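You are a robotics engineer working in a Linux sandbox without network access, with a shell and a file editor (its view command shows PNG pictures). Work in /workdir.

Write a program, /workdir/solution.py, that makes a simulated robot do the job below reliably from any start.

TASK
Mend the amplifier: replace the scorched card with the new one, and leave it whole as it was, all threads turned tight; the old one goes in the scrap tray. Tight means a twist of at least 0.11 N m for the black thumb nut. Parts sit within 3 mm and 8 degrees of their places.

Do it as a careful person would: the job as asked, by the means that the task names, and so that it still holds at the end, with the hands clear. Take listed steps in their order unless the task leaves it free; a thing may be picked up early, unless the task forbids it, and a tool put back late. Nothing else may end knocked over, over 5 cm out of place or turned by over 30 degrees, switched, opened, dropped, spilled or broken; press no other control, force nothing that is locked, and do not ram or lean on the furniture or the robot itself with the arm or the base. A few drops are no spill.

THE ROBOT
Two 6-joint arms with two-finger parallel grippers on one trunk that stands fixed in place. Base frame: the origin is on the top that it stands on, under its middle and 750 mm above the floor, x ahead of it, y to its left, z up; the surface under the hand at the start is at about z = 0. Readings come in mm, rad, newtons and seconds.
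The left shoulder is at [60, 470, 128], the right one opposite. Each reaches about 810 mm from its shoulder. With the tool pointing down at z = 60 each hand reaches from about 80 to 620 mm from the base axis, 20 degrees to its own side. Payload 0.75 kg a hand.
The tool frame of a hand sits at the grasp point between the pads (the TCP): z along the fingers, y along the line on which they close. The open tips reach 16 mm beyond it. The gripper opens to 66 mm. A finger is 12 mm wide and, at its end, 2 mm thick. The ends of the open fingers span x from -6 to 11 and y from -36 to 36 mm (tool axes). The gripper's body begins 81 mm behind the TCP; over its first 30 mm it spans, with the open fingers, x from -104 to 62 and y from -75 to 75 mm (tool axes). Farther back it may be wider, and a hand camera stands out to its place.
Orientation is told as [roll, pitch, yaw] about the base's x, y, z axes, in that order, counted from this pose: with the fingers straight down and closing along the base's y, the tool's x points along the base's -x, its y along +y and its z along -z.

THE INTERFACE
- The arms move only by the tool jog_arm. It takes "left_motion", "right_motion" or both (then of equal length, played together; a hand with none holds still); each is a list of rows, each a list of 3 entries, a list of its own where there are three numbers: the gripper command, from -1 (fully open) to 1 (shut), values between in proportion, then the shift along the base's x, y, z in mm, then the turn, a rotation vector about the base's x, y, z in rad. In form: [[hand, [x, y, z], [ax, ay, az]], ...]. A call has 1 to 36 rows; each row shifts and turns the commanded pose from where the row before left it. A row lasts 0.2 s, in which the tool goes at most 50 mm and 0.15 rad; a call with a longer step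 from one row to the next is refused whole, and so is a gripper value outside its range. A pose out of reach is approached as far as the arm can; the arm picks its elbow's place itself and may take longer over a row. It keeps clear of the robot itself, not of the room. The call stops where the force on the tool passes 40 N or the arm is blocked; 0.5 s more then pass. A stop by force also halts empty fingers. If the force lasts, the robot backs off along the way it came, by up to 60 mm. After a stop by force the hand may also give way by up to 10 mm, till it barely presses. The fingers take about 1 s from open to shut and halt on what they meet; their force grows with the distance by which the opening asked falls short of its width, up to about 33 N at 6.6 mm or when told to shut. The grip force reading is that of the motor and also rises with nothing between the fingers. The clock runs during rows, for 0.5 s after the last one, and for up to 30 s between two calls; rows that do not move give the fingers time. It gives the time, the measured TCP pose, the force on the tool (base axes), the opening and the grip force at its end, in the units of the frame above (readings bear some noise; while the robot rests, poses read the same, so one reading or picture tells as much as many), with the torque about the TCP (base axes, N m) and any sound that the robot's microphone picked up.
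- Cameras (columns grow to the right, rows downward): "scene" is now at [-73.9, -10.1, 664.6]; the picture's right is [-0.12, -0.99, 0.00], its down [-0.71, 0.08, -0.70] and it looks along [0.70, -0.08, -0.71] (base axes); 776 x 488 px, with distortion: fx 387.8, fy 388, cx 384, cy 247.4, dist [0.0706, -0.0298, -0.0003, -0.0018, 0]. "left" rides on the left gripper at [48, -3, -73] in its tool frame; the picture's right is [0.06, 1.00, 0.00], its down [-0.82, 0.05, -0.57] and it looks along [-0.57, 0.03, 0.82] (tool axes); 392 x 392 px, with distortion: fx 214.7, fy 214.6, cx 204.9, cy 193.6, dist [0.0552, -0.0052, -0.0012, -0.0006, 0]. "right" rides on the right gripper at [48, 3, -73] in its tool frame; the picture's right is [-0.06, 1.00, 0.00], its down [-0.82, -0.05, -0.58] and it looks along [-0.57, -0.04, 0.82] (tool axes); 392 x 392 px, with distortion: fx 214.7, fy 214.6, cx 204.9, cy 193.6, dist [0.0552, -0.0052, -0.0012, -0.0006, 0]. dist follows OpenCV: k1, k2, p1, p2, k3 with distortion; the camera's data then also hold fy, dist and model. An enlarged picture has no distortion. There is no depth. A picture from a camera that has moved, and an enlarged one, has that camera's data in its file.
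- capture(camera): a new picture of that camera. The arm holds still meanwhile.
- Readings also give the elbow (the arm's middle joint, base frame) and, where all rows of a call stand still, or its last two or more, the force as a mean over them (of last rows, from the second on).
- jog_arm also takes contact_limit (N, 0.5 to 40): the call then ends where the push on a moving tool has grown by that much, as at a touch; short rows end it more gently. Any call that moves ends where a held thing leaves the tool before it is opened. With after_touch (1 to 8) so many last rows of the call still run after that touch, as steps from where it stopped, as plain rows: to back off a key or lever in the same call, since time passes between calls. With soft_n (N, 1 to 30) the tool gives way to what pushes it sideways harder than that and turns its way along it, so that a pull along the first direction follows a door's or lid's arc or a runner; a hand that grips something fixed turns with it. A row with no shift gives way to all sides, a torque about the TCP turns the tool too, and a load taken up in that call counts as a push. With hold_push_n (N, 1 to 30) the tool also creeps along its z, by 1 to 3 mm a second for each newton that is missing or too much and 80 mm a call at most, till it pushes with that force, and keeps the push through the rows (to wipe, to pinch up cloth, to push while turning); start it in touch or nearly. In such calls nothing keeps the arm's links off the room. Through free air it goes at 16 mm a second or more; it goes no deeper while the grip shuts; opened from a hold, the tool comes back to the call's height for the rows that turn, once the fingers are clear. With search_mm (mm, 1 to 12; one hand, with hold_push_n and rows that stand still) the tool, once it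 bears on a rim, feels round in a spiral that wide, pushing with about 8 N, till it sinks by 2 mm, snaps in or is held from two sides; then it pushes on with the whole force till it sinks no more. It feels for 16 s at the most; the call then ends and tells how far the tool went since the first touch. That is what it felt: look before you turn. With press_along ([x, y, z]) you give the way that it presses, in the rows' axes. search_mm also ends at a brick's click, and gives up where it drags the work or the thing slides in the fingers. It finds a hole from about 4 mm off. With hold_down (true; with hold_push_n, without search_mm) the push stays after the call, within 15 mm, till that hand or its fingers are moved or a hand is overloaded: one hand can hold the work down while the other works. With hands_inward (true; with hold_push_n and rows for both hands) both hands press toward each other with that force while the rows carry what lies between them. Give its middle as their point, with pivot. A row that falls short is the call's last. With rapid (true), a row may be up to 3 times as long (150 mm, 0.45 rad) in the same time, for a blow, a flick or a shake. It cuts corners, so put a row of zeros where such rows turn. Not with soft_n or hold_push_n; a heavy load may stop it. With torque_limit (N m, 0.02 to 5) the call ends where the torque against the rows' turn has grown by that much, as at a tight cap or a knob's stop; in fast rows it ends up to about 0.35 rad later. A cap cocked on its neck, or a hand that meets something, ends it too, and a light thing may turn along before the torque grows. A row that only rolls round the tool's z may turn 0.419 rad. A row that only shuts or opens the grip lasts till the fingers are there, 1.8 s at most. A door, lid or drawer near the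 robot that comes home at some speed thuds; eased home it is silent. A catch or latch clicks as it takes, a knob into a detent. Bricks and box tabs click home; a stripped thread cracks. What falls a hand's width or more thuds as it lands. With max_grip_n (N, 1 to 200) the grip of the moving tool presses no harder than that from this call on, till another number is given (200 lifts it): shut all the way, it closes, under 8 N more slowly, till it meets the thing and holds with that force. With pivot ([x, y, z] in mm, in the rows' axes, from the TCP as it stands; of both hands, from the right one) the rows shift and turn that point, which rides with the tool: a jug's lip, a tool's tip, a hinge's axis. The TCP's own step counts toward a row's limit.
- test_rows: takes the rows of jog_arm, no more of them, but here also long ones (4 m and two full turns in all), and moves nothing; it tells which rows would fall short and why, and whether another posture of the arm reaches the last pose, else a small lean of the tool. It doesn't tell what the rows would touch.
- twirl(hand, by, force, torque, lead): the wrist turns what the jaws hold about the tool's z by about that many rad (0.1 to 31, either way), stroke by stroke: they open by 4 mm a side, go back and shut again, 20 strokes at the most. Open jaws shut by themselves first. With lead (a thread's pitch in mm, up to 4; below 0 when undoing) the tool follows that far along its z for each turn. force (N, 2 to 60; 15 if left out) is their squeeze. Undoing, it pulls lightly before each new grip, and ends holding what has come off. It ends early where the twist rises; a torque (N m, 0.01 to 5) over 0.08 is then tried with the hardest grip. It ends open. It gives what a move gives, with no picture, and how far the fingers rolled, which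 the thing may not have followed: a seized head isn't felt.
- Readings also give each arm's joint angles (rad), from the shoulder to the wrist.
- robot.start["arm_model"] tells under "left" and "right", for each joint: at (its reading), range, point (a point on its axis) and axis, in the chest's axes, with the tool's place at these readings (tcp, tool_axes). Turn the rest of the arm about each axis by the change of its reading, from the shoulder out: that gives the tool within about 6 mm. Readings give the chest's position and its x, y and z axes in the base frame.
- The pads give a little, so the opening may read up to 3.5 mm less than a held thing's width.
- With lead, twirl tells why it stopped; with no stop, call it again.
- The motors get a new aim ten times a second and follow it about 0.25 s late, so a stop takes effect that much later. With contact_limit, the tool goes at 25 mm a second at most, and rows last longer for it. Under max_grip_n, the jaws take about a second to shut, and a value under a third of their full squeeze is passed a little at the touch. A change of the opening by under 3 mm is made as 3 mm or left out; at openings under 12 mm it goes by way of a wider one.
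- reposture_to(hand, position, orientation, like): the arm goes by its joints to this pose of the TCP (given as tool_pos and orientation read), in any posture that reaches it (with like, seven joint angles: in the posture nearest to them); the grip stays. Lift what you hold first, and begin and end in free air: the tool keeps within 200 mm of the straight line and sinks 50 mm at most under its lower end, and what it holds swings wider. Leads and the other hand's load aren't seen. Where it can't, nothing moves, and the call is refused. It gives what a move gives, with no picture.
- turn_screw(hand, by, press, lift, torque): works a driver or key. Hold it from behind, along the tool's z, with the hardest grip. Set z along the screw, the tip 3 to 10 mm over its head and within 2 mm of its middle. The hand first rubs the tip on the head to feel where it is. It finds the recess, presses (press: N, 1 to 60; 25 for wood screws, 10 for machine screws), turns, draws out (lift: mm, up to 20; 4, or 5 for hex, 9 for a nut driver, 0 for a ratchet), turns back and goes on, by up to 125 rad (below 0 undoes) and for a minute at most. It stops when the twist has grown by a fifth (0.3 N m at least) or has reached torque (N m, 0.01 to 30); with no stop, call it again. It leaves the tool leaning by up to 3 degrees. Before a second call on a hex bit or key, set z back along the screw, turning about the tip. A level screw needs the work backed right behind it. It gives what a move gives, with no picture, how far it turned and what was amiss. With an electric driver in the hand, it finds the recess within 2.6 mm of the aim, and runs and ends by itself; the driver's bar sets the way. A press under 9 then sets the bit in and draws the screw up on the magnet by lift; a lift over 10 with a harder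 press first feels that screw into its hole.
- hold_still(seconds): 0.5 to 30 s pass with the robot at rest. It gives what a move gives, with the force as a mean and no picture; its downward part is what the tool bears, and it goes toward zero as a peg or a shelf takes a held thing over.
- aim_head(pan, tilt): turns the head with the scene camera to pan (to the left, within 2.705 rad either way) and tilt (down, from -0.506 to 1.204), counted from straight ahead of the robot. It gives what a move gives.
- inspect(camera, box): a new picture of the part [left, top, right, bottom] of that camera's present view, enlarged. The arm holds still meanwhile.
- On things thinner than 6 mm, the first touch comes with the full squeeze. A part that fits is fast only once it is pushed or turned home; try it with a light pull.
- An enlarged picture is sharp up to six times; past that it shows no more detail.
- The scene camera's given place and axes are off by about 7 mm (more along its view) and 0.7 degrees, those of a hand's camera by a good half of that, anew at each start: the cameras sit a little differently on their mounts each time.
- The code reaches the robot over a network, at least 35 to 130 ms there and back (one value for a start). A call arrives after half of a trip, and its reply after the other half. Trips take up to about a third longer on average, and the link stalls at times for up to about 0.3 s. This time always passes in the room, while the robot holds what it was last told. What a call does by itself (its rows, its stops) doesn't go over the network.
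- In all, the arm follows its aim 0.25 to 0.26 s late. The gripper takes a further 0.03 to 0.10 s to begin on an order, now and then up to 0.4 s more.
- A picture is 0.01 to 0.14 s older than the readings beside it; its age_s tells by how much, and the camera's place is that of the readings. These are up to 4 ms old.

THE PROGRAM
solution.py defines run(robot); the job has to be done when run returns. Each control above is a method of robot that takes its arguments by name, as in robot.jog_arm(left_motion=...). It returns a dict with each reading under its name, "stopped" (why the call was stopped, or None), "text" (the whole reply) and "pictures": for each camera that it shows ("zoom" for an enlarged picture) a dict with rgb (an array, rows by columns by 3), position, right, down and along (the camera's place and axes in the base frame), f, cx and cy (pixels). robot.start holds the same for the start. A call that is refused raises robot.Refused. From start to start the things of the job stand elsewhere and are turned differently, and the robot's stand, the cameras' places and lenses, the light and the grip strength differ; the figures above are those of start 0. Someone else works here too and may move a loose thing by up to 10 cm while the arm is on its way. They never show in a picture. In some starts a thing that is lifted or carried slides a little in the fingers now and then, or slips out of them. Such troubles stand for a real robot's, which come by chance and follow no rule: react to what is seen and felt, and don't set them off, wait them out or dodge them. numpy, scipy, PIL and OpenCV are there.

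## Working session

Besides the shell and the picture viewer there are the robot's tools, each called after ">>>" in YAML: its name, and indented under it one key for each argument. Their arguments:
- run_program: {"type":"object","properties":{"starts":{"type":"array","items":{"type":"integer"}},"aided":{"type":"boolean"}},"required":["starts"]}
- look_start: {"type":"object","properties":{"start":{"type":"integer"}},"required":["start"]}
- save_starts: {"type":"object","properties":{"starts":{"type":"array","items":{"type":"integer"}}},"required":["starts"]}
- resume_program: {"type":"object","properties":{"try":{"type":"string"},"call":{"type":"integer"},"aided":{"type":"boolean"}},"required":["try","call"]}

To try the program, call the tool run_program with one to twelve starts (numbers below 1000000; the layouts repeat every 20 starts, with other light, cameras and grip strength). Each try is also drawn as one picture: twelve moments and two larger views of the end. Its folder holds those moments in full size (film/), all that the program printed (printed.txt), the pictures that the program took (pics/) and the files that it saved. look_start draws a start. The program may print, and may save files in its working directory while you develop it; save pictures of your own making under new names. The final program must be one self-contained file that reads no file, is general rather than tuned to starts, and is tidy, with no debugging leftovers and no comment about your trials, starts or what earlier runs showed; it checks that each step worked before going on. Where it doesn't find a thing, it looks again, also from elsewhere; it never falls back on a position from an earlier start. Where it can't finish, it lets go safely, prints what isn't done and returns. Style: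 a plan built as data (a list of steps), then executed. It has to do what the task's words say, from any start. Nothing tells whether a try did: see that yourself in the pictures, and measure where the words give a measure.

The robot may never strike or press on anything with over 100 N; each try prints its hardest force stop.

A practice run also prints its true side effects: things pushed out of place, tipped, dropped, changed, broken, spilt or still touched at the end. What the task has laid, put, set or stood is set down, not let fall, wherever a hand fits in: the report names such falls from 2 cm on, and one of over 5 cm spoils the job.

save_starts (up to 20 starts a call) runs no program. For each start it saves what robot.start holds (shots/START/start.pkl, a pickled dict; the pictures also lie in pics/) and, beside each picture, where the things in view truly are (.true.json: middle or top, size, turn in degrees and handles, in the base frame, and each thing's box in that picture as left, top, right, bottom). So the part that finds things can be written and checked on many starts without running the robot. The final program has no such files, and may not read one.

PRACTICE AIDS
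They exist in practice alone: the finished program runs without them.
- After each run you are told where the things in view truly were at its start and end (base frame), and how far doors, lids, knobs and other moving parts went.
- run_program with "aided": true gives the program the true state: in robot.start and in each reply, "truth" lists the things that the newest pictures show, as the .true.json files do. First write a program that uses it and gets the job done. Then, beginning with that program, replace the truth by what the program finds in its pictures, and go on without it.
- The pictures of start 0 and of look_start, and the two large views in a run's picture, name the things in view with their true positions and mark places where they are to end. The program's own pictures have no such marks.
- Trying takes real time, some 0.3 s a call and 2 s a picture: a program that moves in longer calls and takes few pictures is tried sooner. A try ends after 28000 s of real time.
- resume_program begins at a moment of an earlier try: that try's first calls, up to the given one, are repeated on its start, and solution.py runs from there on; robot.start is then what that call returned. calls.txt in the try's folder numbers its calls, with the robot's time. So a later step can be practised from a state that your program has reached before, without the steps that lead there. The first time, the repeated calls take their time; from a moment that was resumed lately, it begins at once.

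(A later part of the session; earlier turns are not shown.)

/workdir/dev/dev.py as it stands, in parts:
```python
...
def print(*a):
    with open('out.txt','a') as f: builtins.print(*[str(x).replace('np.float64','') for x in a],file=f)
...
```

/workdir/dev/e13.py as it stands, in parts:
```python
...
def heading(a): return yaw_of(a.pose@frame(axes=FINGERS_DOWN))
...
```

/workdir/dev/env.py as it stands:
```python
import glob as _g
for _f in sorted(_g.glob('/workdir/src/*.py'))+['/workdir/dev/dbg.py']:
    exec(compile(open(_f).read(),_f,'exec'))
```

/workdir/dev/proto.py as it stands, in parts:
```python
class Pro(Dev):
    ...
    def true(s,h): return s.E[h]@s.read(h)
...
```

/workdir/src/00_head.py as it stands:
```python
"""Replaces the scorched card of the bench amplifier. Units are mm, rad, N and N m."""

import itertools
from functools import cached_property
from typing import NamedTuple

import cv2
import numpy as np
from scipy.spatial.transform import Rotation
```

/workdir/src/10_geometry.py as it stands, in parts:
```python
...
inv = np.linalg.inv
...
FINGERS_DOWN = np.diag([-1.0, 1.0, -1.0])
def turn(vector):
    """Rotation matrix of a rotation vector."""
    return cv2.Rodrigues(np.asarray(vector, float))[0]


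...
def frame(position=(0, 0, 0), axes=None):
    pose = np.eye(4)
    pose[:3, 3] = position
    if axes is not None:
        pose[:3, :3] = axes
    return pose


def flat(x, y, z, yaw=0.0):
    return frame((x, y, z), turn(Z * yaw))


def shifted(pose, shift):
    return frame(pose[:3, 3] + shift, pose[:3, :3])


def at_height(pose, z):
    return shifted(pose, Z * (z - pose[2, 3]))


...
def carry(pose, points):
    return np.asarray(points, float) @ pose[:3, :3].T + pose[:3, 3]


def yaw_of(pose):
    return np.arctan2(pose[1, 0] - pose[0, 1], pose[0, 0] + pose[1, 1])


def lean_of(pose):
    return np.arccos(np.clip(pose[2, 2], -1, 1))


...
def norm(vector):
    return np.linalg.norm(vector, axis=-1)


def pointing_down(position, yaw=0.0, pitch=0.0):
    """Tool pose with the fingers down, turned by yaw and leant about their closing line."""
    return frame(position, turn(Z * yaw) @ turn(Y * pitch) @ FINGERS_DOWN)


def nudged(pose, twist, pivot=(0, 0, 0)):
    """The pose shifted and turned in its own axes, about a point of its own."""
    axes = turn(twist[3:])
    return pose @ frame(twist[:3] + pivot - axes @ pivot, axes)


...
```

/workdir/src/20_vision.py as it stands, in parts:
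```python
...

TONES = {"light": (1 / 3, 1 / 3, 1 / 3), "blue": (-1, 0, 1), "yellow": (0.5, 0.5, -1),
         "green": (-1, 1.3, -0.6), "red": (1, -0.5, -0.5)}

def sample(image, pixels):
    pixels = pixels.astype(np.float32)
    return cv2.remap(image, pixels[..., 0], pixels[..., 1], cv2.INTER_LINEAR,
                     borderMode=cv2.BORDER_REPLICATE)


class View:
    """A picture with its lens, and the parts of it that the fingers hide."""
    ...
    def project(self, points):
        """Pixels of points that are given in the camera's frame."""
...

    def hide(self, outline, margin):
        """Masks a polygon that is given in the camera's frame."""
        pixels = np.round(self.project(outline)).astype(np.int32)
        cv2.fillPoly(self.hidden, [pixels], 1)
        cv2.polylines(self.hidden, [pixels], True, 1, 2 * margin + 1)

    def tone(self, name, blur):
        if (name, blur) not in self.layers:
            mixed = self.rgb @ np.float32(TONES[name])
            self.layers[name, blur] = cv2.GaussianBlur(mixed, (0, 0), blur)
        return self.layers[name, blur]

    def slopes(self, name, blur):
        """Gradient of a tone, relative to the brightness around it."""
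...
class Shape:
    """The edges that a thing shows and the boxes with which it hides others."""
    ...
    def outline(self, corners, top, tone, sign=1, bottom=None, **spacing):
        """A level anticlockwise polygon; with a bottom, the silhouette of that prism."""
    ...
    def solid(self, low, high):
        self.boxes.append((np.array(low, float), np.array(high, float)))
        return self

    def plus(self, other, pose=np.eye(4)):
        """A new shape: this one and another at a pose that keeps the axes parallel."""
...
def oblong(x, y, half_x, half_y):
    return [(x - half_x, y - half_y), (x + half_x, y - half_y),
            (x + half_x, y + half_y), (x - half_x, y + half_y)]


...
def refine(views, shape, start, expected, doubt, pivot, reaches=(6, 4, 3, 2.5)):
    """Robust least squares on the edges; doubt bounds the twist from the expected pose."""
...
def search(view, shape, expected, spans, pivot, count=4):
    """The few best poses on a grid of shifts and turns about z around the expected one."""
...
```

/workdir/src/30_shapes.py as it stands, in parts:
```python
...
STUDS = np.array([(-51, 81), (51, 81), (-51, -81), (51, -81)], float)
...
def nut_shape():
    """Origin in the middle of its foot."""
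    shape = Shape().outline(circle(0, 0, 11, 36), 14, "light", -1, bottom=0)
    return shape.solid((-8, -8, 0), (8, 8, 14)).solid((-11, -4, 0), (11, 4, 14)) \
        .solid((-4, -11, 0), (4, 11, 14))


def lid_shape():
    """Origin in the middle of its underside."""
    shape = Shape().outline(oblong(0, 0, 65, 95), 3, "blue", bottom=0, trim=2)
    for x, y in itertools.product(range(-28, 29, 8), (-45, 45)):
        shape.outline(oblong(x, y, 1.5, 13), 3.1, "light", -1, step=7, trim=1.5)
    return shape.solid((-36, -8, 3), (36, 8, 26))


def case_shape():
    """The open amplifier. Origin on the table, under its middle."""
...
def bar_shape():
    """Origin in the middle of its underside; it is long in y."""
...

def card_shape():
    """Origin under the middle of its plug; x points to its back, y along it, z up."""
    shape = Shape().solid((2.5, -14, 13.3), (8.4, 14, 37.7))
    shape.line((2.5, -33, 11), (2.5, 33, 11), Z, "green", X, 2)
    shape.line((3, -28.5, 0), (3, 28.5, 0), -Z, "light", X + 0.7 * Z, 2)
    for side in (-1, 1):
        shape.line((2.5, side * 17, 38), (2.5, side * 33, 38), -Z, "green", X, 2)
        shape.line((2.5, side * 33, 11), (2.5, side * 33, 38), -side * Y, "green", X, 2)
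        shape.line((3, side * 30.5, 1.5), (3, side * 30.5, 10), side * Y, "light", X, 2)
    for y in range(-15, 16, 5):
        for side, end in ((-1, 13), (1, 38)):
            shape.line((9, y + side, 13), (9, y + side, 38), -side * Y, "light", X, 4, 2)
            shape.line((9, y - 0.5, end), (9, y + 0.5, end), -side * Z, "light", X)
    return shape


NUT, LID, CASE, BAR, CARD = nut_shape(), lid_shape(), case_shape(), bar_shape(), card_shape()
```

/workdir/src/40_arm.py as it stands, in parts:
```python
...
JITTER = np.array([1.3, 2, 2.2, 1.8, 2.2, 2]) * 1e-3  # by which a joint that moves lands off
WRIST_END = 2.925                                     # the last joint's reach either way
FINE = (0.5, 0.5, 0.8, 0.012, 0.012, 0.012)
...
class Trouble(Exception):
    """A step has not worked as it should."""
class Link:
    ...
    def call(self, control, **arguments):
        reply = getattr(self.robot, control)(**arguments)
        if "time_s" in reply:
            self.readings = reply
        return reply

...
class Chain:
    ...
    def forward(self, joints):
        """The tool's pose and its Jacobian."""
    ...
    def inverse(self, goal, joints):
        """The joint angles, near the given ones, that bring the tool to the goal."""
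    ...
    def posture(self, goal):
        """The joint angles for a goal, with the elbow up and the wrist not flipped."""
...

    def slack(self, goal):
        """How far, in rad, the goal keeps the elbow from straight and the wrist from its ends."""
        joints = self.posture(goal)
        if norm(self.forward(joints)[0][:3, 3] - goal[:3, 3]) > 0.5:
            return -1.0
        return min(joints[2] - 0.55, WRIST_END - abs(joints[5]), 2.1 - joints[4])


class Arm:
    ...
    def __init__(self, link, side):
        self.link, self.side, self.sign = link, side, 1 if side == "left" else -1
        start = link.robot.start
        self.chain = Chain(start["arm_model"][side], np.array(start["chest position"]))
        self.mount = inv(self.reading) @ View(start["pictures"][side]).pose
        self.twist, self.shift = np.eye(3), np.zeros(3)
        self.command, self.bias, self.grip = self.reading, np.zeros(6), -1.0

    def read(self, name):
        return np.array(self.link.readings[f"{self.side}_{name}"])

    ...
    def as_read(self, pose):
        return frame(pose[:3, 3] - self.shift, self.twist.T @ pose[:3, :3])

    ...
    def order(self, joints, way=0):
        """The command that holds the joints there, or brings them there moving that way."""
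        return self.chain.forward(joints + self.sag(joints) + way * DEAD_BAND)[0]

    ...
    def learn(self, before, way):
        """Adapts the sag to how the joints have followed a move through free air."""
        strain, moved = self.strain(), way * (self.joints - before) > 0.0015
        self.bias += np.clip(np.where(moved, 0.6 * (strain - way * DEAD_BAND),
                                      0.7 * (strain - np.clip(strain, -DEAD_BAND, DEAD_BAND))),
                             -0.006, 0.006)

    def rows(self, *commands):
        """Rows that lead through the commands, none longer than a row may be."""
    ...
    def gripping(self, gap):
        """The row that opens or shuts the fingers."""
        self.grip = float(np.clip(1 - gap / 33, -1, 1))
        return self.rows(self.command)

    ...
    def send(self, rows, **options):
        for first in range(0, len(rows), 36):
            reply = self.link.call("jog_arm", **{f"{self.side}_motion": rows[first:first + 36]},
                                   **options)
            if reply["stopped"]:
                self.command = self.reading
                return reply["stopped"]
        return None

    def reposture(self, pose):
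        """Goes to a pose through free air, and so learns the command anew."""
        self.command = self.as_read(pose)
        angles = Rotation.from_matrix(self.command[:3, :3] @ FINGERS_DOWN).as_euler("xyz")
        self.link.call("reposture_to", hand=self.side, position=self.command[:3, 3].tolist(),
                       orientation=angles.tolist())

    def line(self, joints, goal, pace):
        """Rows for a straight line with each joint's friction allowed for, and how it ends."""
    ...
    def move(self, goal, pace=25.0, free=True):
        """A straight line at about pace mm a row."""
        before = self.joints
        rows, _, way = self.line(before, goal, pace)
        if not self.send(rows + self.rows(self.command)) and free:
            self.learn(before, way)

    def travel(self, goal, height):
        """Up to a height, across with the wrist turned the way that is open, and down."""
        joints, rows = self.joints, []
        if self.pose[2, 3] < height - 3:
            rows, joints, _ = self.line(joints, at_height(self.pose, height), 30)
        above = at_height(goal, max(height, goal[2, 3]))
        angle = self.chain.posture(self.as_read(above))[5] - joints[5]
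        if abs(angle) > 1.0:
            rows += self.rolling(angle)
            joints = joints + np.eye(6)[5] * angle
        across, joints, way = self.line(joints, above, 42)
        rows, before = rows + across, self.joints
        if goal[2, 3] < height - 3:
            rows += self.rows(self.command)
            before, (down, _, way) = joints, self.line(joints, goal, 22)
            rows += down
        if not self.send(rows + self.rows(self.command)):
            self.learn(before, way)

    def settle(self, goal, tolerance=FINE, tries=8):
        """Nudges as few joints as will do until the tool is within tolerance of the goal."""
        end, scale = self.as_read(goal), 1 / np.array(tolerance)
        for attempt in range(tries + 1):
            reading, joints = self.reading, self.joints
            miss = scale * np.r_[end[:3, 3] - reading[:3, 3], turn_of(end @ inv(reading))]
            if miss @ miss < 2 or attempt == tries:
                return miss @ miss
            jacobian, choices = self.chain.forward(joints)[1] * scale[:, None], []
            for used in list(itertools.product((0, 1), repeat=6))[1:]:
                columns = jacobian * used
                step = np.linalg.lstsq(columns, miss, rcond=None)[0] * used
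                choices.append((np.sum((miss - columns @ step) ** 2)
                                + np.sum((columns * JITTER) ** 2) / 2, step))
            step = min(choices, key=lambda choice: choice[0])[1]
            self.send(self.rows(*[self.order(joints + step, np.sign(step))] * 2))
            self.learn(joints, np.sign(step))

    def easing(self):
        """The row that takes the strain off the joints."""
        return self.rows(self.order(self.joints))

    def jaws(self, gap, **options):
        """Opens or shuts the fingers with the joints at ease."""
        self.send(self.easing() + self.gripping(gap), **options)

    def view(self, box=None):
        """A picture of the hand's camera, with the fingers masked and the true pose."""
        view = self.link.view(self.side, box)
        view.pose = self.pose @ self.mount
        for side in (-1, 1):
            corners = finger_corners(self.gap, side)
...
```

```bash
cd /workdir && python3 - <<'E'
import re
def sub(f,a,b):
    t=open(f).read(); assert t.count(a)==1,(f,a,t.count(a)); open(f,'w').write(t.replace(a,b))
sub('src/00_head.py','import itertools\n','import itertools\nfrom dataclasses import dataclass\n')
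sub('src/10_geometry.py','''def nudged(''','''def heading(tool):
    """The yaw of pointing_down() that is nearest to a tool pose."""
    return yaw_of(tool[:3, :3] @ FINGERS_DOWN)


def nudged(''')
sub('src/20_vision.py','''TONES = {"light": (1 / 3, 1 / 3, 1 / 3), "blue": (-1, 0, 1), "yellow": (0.5, 0.5, -1),
         "green": (-1, 1.3, -0.6), "red": (1, -0.5, -0.5)}''','''TONES = {"light": (1 / 3, 1 / 3, 1 / 3), "dark": (-1 / 3, -1 / 3, -1 / 3), "blue": (-1, 0, 1),
         "yellow": (0.5, 0.5, -1), "green": (-1, 1.3, -0.6), "red": (1, -1.5, 0.5)}''')
sub('src/20_vision.py','''    def hide(self,''','''    def box_around(self, point, radius):
        """The part of the picture that shows a ball, given in the camera's frame."""
        size = np.array(self.rgb.shape[1::-1])
        half = np.clip(radius * self.focal[0] / max(point[2], 1), 35, size.min() / 2)
        middle = np.clip(self.project(point), half, size - half)
        return [*(middle - half), *(middle + half)]

    def hide(self,''')
sub('src/30_shapes.py','''def card_shape():
    """Origin under the middle of its plug; x points to its back, y along it, z up."""''','''def card_back_shape():
    """Origin under the middle of its plug; x points to its back, y along it, z up."""''')
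sub('src/30_shapes.py','''NUT, LID, CASE, BAR, CARD = nut_shape(), lid_shape(), case_shape(), bar_shape(), card_shape()
''','''def card_body():
    return Shape().solid((1, -33, 0), (3, 33, 37.7)).solid((-9, -16, 13), (9, 16, 37.7))


def card_top_shape():
    """The new card, upright and seen from above."""
    shape = card_body().outline(oblong(-7, 0, 2.1, 7.1), 38.3, "light", step=1.5)
    shape.line((0.95, -33, 38), (0.95, 33, 38), X, "green", Z, 2.5)
    shape.line((3, -33, 38), (3, 33, 38), -X, "green", Z, 2.5)
    for side in (-1, 1):
        shape.line((1.4, side * 33, 38), (2.6, side * 33, 38), -side * Y, "green", Z, 0.5, 0.2)
        shape.line((-8.3, side * 21, 28.5), (-8.3, side * 29, 28.5), X, "blue", Z, 1.5)
        for y in (-25.1, 25.1):
            rim = y + side * 4.5
            shape.line((-7, rim, 27.5), (0, rim, 27.5), -side * Y, "blue", Z, 1.5)
        for y in range(-15, 16, 5):
            for x in (4, -8.5) if abs(y) >= 10 else (4,):
                shape.line((x, y + side, 38), (x + 4.5, y + side, 38), -side * Y, "light", Z, 1.5)
    for y in range(-15, 15, 5):
        shape.line((-3.1, y + 2, 38), (-3.1, y + 3, 38), X, "light", Z)
    return shape


LYING = frame((25.5, 0, 9), np.c_[Z, Y, -X])   # the card on its face, its heat sink over the origin
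NUT, LID, CASE, BAR = nut_shape(), lid_shape(), case_shape(), bar_shape()
CARD_BODY, CARD_TOP = card_body(), card_top_shape()
LYING_CARD = Shape().plus(card_back_shape(), LYING)
SCRAP_TRAY = Shape().outline(oblong(0, 0, 50, 65), 22, "red", bottom=4, trim=8)
''')
A='src/40_arm.py'
sub(A,'''WRIST_END = 2.925 ''','''STIFFNESS = np.array([350, 330, 350, 30, 30, 20]) * 1e3   # of each joint, in N mm a rad
WRIST_END = 2.925 ''')
sub(A,'''        self.mount = inv(self.reading) @ View(start["pictures"][side]).pose
''','''        self.lens = View(start["pictures"][side])
        self.mount = inv(self.reading) @ self.lens.pose
''')
sub(A,'''                self.command = self.reading
''','''                self.command = self.order(self.joints)
''')
sub(A,'''    def slack(self, goal):
        """How far, in rad, the goal keeps the elbow from straight and the wrist from its ends."""
        joints = self.posture(goal)
        if norm(self.forward(joints)[0][:3, 3] - goal[:3, 3]) > 0.5:
            return -1.0
        return min(joints[2] - 0.55, WRIST_END - abs(joints[5]), 2.1 - joints[4])
''','''    def slack(self, goal):
        """How far, in rad, the goal keeps the arm from stretched out and the wrist from its ends."""
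        joints = self.posture(goal)
        if norm(self.forward(joints)[0][:3, 3] - goal[:3, 3]) > 0.5:
            return -1.0, -1.0
        return min(joints[2] - 0.55, 2.1 - joints[4]), WRIST_END - abs(joints[5])
''')
sub(A,'''        self.command = self.as_read(pose)
        angles = Rotation.from_matrix(self.command[:3, :3] @ FINGERS_DOWN).as_euler("xyz")
        self.link.call("reposture_to", hand=self.side, position=self.command[:3, 3].tolist(),
                       orientation=angles.tolist())
''','''        joints = self.chain.posture(self.as_read(pose))
        command = self.order(joints)
        angles = Rotation.from_matrix(command[:3, :3] @ FINGERS_DOWN).as_euler("xyz")
        self.link.call("reposture_to", hand=self.side, position=command[:3, 3].tolist(),
                       orientation=angles.tolist(),
                       like=np.insert(joints * self.chain.signs, 2, 0).tolist())
        self.command = command

    def slack(self, goal):
        return self.chain.slack(self.as_read(goal))

    def reachable(self, goal):
        """The goal, leant toward the shoulder and drawn nearer to it as far as need be."""
        out = (goal[:3, 3] - self.chain.points[0]) * [1, 1, 0]
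        out /= norm(out)
        for step in range(40):
            pose = frame(goal[:3, 3] - out * 10 * max(step - 8, 0),
                         turn(np.cross(out, Z) * 0.05 * min(step, 8)) @ goal[:3, :3])
            if self.slack(pose)[0] >= 0:
                return pose
        raise Trouble("a place is out of reach")
''')
sub(A,'''            rows, joints, _ = self.line(joints, at_height(self.pose, height), 30)
        above = at_height(goal, max(height, goal[2, 3]))
''','''            rows, joints, _ = self.line(joints, self.reachable(at_height(self.pose, height)), 30)
        above = self.reachable(at_height(goal, max(height, goal[2, 3])))
''')
sub(A,'''        if not self.send(rows + self.rows(self.command)):
            self.learn(before, way)

    def settle(''','''        self.glide(rows + self.rows(self.command))
        self.learn(before, way)

    def settle(''')
sub(A,'''        if not self.send(rows + self.rows(self.command)) and free:
            self.learn(before, way)
''','''        self.glide(rows + self.rows(self.command))
        if free:
            self.learn(before, way)

    def push(self, goal, force):
        """Strains the joints so that the tool, held up at the goal, pushes with a force."""
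        joints = self.chain.inverse(self.as_read(goal), self.joints)
        jacobian, force = self.chain.forward(joints)[1], self.twist.T @ force
        way = np.linalg.solve(jacobian, np.r_[force / norm(force), 0, 0, 0])
        command = self.order(joints + jacobian[:3].T @ force / STIFFNESS,
                             np.sign(way) * (abs(way) > 3e-4))
        self.glide(self.rows(command, command))
''')
sub(A,'''    def reposture(self, pose):''','''    def glide(self, rows):
        """Sends rows that nothing should stop."""
        stopped = self.send(rows)
        if stopped:
            raise Trouble(stopped)

    def reposture(self, pose):''')
sub(A,'''            self.send(self.rows(*[self.order(joints + step, np.sign(step))] * 2))''','''            self.glide(self.rows(*[self.order(joints + step, np.sign(step))] * 2))''')
sub(A,'''    def jaws(self, gap, **options):
        """Opens or shuts the fingers with the joints at ease."""
        self.send(self.easing() + self.gripping(gap), **options)

    def view(self, box=None):
        """A picture of the hand's camera, with the fingers masked and the true pose."""
        view = self.link.view(self.side, box)
        view.pose = self.pose @ self.mount
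''','''    def jaws(self, gap):
        """Opens or shuts the fingers with the joints at ease."""
        self.send(self.easing() + self.gripping(gap))

    def view(self, point=None, radius=None):
        """A picture of the hand's camera, whole or round a point, with the fingers masked."""
        eye = self.pose @ self.mount
        box = None if point is None else self.lens.box_around(carry(inv(eye), point), radius)
        view = self.link.view(self.side, box)
        view.pose = eye
''')
E
cat > src/35_finding.py <<'E'
# ------------------------------------------------------------------- finding

class Look(NamedTuple):
    """How a thing that stands level is found: first as a blob, then by its edges."""
    shape: Shape
    tone: str             # of the blob, or "striped"
    blob: tuple           # its middle, in the shape's frame
    size: float           # its radius
    swing: float          # the turn either way that covers all the ways the thing can stand
    least: float          # edge points that have to match


def grid(pose, half_x, half_y, cell):
    """Points that cover an oblong in the xy plane of a pose."""
    xs, ys = np.meshgrid(np.arange(-half_x, half_x, cell), np.arange(-half_y, half_y, cell))
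    return carry(pose, np.dstack([xs, ys, 0 * xs]))


def blobs(view, look, centre, radius, count):
    """The few places within radius of a point, at its height, that are most like the blob."""
    cell = look.size / 10
    points = grid(frame(centre), radius + 3 * look.size, radius + 3 * look.size, cell)
    pixels = view.project(carry(inv(view.pose), points))
    shown = sample(view.hidden, pixels) < 0.5

    def smooth(image, sigma):
        return (cv2.GaussianBlur(image * shown, (0, 0), sigma)
                / (cv2.GaussianBlur(shown.astype(np.float32), (0, 0), sigma) + 1e-3))

    plan = sample(view.tone("light" if look.tone == "striped" else look.tone, 0.5), pixels)
    if look.tone == "striped":
        plan = abs(smooth(plan, 0.6) - smooth(plan, 1.5))
    level = smooth(sample(view.tone("light", 0.5), pixels), 18) + 30
    merit = (smooth(plan, 6) - smooth(plan, 18)) / level
    peaks = (merit >= cv2.dilate(merit, np.ones((21, 21)))) & (merit > 0.004) & shown
    peaks &= norm(points - centre) < radius
    return points[peaks][np.argsort(-merit[peaks])[:count]]


def is_good(fit, look):
    return fit.share > 0.5 and fit.matched > look.least


def recognise(view, look, near, radius, count=3):
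    """Poses of the thing within radius of a pose at which it might stand, the likeliest first."""
    blob, fits = np.array(look.blob, float), []
    for place in blobs(view, look, carry(near, blob), radius, count):
        expected = inv(view.pose) @ shifted(near, place - carry(near, blob))
        spans = (10 + look.size / 4, 10 + look.size / 4 + 20 * (look.shape is BAR), 0, look.swing)
        for start in search(view, look.shape, expected, spans, blob, 3):
            fits.append(refine([view], look.shape, start, start, (5, 5, 4, 0.03, 0.03, 0.1), blob))
    fits.sort(key=lambda fit: -fit.matched * fit.share)
    return [view.pose @ fit.pose for fit in fits if is_good(fit, look)]


def is_plain(view, pose, half_x, half_y):
    """Whether nothing lies on an oblong patch of the table."""
    pixels = view.project(carry(inv(view.pose), grid(pose, half_x, half_y, 2)))
    slope = norm(sample(view.slopes("light", 1.2), pixels))
    return sample(view.hidden, pixels).max() < 0.5 and np.percentile(slope, 98) < 0.045


E
cat > tmp/f1.py <<'E'
exec(open('/workdir/dev/env.py').read())
import json,glob,time
CLOSED=Shape().plus(LID,frame((0,0,63)))
for _s in STUDS: CLOSED=CLOSED.plus(NUT,frame((*_s,66)))
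AMP=Look(CLOSED,'blue',(0,0,66),60,np.pi/2,150)
SC=Look(SCRAP_TRAY,'red',(0,0,12),45,np.pi/2,60)
_g=is_good
def is_good(f,l): FITS.append((round(f.matched),round(f.share,2))); return _g(f,l)
for s in range(20):
    st=pickle.load(open(f'shots/{s}/start.pkl','rb')); v=View(st['pictures']['scene'])
    d={t['name']:t for t in json.load(open(f'shots/{s}/pics/000_scene.true.json'))['things']}
    t=time.time(); FITS=[]
    r=recognise(v,AMP,flat(340,0,0),300); y0=d['amplifier lid']['centre'][1]
    if not r: print(s,'none',FITS); continue
    W=flat(*r[0][:2,3],0,yaw_of(r[0])); v.pose=W@inv(r[0])@v.pose
    o='%d amp %s yaw %.1f tilt %.1f %s %.1fs'%(s,(r[0][:3,3]-[340,y0,0]).round(0),np.degrees(yaw_of(r[0])),np.degrees(lean_of(r[0])),FITS[:4],time.time()-t); FITS=[]
    q=recognise(v,SC,W@frame((0,0,5)),450)
    def rough(x,y,z,hx,hy):
        px=v.project(carry(inv(v.pose),grid(W@frame((x,y,z)),hx,hy,2))); return round(1e3*np.percentile(norm(sample(v.slopes('light',1.2),px)),98))
    print(o,'scrap',((inv(W)@q[0])[:3,3]-[50,-270,5]).round(0) if q else None,FITS[:1],[rough(-115,y,5,13,24) for y in(30,90,150,-30,-90)],rough(-75,-190,5,25,58),rough(-240,190,0,70,100),rough(-240,-190,0,70,100))
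E
python3 tmp/f1.py
```

```text
0 none [(128, np.float64(0.26)), (83, np.float64(0.17)), (83, np.float64(0.17)), (81, np.float64(0.17)), (70, np.float64(0.14)), (67, np.float64(0.14)), (66, np.float64(0.14)), (61, np.float64(0.13)), (57, np.float64(0.12))]
1 amp [ 2.  6. -0.] yaw 0.7 tilt 0.7 [(320, np.float64(0.66)), (121, np.float64(0.25)), (120, np.float64(0.25)), (107, np.float64(0.22))] 0.6s scrap [ 4. -3. -3.] [(147, np.float64(0.97))] [13, 11, 12, 12, 12] 8 23 14
2 none [(146, np.float64(0.3)), (84, np.float64(0.18)), (84, np.float64(0.17)), (73, np.float64(0.15)), (73, np.float64(0.15)), (68, np.float64(0.14)), (64, np.float64(0.14)), (63, np.float64(0.13)), (57, np.float64(0.12))]
3 none [(79, np.float64(0.16)), (79, np.float64(0.16)), (78, np.float64(0.16)), (74, np.float64(0.16)), (64, np.float64(0.13)), (51, np.float64(0.11))]
4 amp [ 12.   1. -11.] yaw 0.9 tilt 0.9 [(264, np.float64(0.55)), (116, np.float64(0.24)), (92, np.float64(0.19)), (82, np.float64(0.17))] 0.7s scrap [ 6. -3. -7.] [(145, np.float64(0.96))] [20, 15, 10, 20, 16] 9 29 15
5 none [(94, np.float64(0.2)), (94, np.float64(0.2)), (79, np.float64(0.17)), (78, np.float64(0.16)), (78, np.float64(0.16)), (72, np.float64(0.15)), (66, np.float64(0.14)), (64, np.float64(0.14)), (47, np.float64(0.1))]
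6 none [(158, np.float64(0.33)), (111, np.float64(0.23)), (111, np.float64(0.23)), (97, np.float64(0.21)), (94, np.float64(0.19)), (77, np.float64(0.16)), (72, np.float64(0.15)), (64, np.float64(0.13)), (56, np.float64(0.12))]
7 none [(137, np.float64(0.29)), (137, np.float64(0.28)), (137, np.float64(0.28)), (89, np.float64(0.18)), (78, np.float64(0.16)), (76, np.float64(0.16)), (72, np.float64(0.15)), (53, np.float64(0.11)), (54, np.float64(0.11))]
8 none [(141, np.float64(0.29)), (141, np.float64(0.29)), (140, np.float64(0.29)), (88, np.float64(0.18)), (77, np.float64(0.16)), (56, np.float64(0.12)), (38, np.float64(0.08)), (37, np.float64(0.08)), (33, np.float64(0.07))]
9 none [(122, np.float64(0.25)), (121, np.float64(0.25)), (86, np.float64(0.18)), (68, np.float64(0.14)), (65, np.float64(0.14)), (65, np.float64(0.14))]
10 none [(146, np.float64(0.3)), (129, np.float64(0.27)), (95, np.float64(0.2)), (83, np.float64(0.17)), (77, np.float64(0.16)), (73, np.float64(0.15)), (73, np.float64(0.15)), (68, np.float64(0.14)), (58, np.float64(0.12))]
11 none [(103, np.float64(0.21)), (88, np.float64(0.19)), (84, np.float64(0.17)), (83, np.float64(0.17)), (79, np.float64(0.16)), (78, np.float64(0.16)), (73, np.float64(0.15)), (72, np.float64(0.15)), (55, np.float64(0.11))]
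12 none [(215, np.float64(0.45)), (72, np.float64(0.15)), (70, np.float64(0.15)), (68, np.float64(0.14)), (64, np.float64(0.13)), (53, np.float64(0.12)), (29, np.float64(0.06)), (27, np.float64(0.06)), (24, np.float64(0.05))]
13 none [(110, np.float64(0.23)), (88, np.float64(0.18)), (81, np.float64(0.17)), (76, np.float64(0.16)), (70, np.float64(0.15)), (62, np.float64(0.13)), (62, np.float64(0.13)), (58, np.float64(0.12)), (56, np.float64(0.12))]
14 none [(127, np.float64(0.27)), (126, np.float64(0.26)), (56, np.float64(0.12)), (42, np.float64(0.09)), (40, np.float64(0.09)), (39, np.float64(0.08))]
15 none [(126, np.float64(0.26)), (109, np.float64(0.23)), (103, np.float64(0.21)), (93, np.float64(0.2)), (85, np.float64(0.18)), (84, np.float64(0.17)), (80, np.float64(0.17)), (78, np.float64(0.16)), (65, np.float64(0.14))]
16 none [(90, np.float64(0.19)), (79, np.float64(0.16)), (63, np.float64(0.13))]
17 none [(121, np.float64(0.25)), (120, np.float64(0.25)), (117, np.float64(0.24)), (83, np.float64(0.17)), (75, np.float64(0.16)), (71, np.float64(0.15)), (44, np.float64(0.09)), (43, np.float64(0.09)), (23, np.float64(0.05))]
18 none [(110, np.float64(0.24)), (105, np.float64(0.22)), (104, np.float64(0.22)), (104, np.float64(0.22)), (103, np.float64(0.21)), (100, np.float64(0.21)), (62, np.float64(0.13)), (62, np.float64(0.13)), (57, np.float64(0.12))]
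19 none [(146, np.float64(0.3)), (143, np.float64(0.3)), (88, np.float64(0.18)), (84, np.float64(0.17)), (82, np.float64(0.17)), (78, np.float64(0.16)), (76, np.float64(0.16)), (69, np.float64(0.14)), (62, np.float64(0.13))]
```

```bash
cd /workdir && python3 - <<'E'
def sub(f,a,b):
    t=open(f).read(); assert t.count(a)==1,(f,a,t.count(a)); open(f,'w').write(t.replace(a,b))
F='src/35_finding.py'
sub(F,'''    swing: float ''','''    play: float           # how far off that middle the blob may seem to be
    swing: float ''')
sub(F,'''        spans = (10 + look.size / 4, 10 + look.size / 4 + 20 * (look.shape is BAR), 0, look.swing)
''','''        spans = (look.play, look.play, 0, look.swing)
''')
sub('tmp/f1.py',"(0,0,66),60,np.pi/2,150","(0,0,66),80,50,np.pi/2,150")
sub('tmp/f1.py',"(0,0,12),45,np.pi/2,60","(0,0,12),50,25,np.pi/2,60")
sub('tmp/f1.py',"round(f.share,2)))","float(round(f.share,2))))")
sub('tmp/f1.py',"    if not r:","    print([(b-[340,y0,66]).round(0) for b in blobs(v,AMP,np.array([340,0,66.]),300,1)],end=' ')\n    if not r:")
E
python3 tmp/f1.py | cut -c1-230
```

```text
[array([ 12., -16.,   0.])] 0 amp [12. -1. -7.] yaw -0.0 tilt 0.5 [(366, 0.75), (216, 0.45), (144, 0.3), (91, 0.19)] 0.8s scrap [ 5. -3. -6.] [(148, 0.97)] [10, 9, 9, 14, 10] 8 19 11
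[array([12., -2.,  0.])] 1 amp [ 3.  6. -1.] yaw 0.6 tilt 0.6 [(320, 0.66), (172, 0.36), (142, 0.29), (107, 0.22)] 0.8s scrap [ 4. -4. -4.] [(147, 0.97)] [13, 11, 12, 13, 12] 8 23 14
[array([  4., -10.,   0.])] 2 amp [-0.  4.  1.] yaw -0.2 tilt 0.6 [(299, 0.62), (299, 0.62), (161, 0.34), (87, 0.18)] 0.9s scrap [ 4. -3. -4.] [(147, 0.96)] [17, 12, 18, 16, 15] 8 33 19
[array([ 12., -16.,   0.])] 3 amp [4. 0. 2.] yaw -0.0 tilt 0.5 [(292, 0.6), (149, 0.31), (143, 0.3), (75, 0.16)] 0.8s scrap [ 4. -4. -4.] [(148, 0.97)] [14, 15, 14, 15, 12] 9 33 13
[array([12., -8.,  0.])] 4 amp [ 12.   1. -12.] yaw 0.8 tilt 0.8 [(265, 0.55), (163, 0.34), (158, 0.33)] 0.4s scrap [ 6. -3. -7.] [(145, 0.95)] [20, 15, 10, 20, 16] 9 29 15
[array([-12., -32.,   0.])] 5 amp [-16. -14.  -4.] yaw 0.0 tilt 1.3 [(321, 0.66), (171, 0.36), (155, 0.32), (113, 0.24)] 0.9s scrap [ 5. -3. -4.] [(146, 0.96)] [12, 15, 15, 12, 11] 8 27 12
[array([ -4., -16.,   0.])] 6 amp [-15.   9.   8.] yaw -0.2 tilt 1.2 [(367, 0.75), (205, 0.43), (149, 0.31), (106, 0.22)] 0.8s scrap [ 4. -3. -4.] [(147, 0.97)] [14, 16, 17, 14, 12] 12 26 14
[array([ 12., -16.,   0.])] 7 amp [ 3. -7.  3.] yaw 0.2 tilt 0.6 [(350, 0.72), (161, 0.33), (152, 0.32), (81, 0.17)] 0.9s scrap [ 4. -3. -6.] [(148, 0.97)] [13, 13, 10, 15, 12] 8 26 13
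[array([12., -8.,  0.])] 8 amp [-2.  1.  0.] yaw 0.2 tilt 0.3 [(376, 0.77), (223, 0.47), (158, 0.33), (95, 0.2)] 0.8s scrap [ 4. -3. -4.] [(148, 0.97)] [15, 13, 14, 14, 10] 6 28 11
[array([  4., -14.,   0.])] 9 amp [ 1.  2. -8.] yaw -0.2 tilt 1.2 [(277, 0.58), (168, 0.35), (121, 0.25)] 0.4s scrap [ 7. -3. -6.] [(146, 0.96)] [14, 14, 15, 17, 11] 11 27 11
[array([  4., -24.,   0.])] 10 amp [-10. -10.   4.] yaw -0.1 tilt 0.8 [(373, 0.77), (193, 0.4), (119, 0.25), (87, 0.18)] 1.1s scrap [ 4. -4. -5.] [(148, 0.97)] [12, 9, 12, 12, 10] 8 25 12
[array([20.,  0.,  0.])] 11 amp [14.  7. -8.] yaw -0.2 tilt 0.5 [(356, 0.74), (211, 0.44), (187, 0.39), (72, 0.15)] 1.0s scrap [ 5. -3. -5.] [(147, 0.97)] [14, 11, 13, 11, 11] 8 27 12
[array([20., -8.,  0.])] 12 amp [-2.  4. 16.] yaw -0.1 tilt 0.8 [(347, 0.72), (140, 0.29), (124, 0.26), (71, 0.15)] 0.7s scrap [ 3. -3. -2.] [(148, 0.98)] [20, 14, 13, 16, 13] 7 32 13
[array([ -4., -16.,   0.])] 13 amp [-11.   0.  -8.] yaw 0.2 tilt 1.2 [(337, 0.7), (164, 0.34), (116, 0.24), (85, 0.17)] 0.8s scrap [ 5. -2. -6.] [(147, 0.96)] [13, 12, 13, 17, 11] 9 27 13
[array([12., -2.,  0.])] 14 amp [1. 1. 3.] yaw 0.3 tilt 0.5 [(297, 0.61), (296, 0.61), (128, 0.27), (83, 0.18)] 0.7s scrap [ 4. -3. -5.] [(146, 0.96)] [14, 13, 11, 16, 13] 9 30 20
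[array([12., -8.,  0.])] 15 amp [ 5.  4. -1.] yaw -0.4 tilt 0.9 [(319, 0.66), (182, 0.38), (165, 0.34)] 0.4s scrap [ 7. -4. -6.] [(148, 0.97)] [12, 11, 10, 10, 10] 6 25 10
[array([ 12., -16.,   0.])] 16 amp [11. -0. -7.] yaw 0.3 tilt 0.7 [(360, 0.74), (213, 0.45), (191, 0.39)] 0.5s scrap [ 5. -2. -4.] [(147, 0.97)] [15, 13, 16, 17, 10] 11 31 11
[array([20., -8.,  0.])] 17 amp [13.  5. -3.] yaw 0.0 tilt 0.6 [(270, 0.55), (269, 0.55), (191, 0.4), (90, 0.19)] 0.9s scrap [ 6. -3. -6.] [(146, 0.96)] [15, 12, 13, 14, 14] 7 30 13
[array([  4., -24.,   0.])] 18 amp [ 5. -4. -4.] yaw 0.2 tilt 1.0 [(291, 0.6), (180, 0.38), (152, 0.31)] 0.3s scrap [ 5. -2. -6.] [(145, 0.96)] [14, 17, 17, 17, 14] 11 33 14
[array([  4., -24.,   0.])] 19 amp [-8.  0.  9.] yaw -0.3 tilt 0.5 [(342, 0.71), (137, 0.28), (118, 0.24), (111, 0.23)] 0.8s scrap [ 5. -4. -5.] [(146, 0.96)] [13, 14, 98, 10, 9] 8 30 12
```

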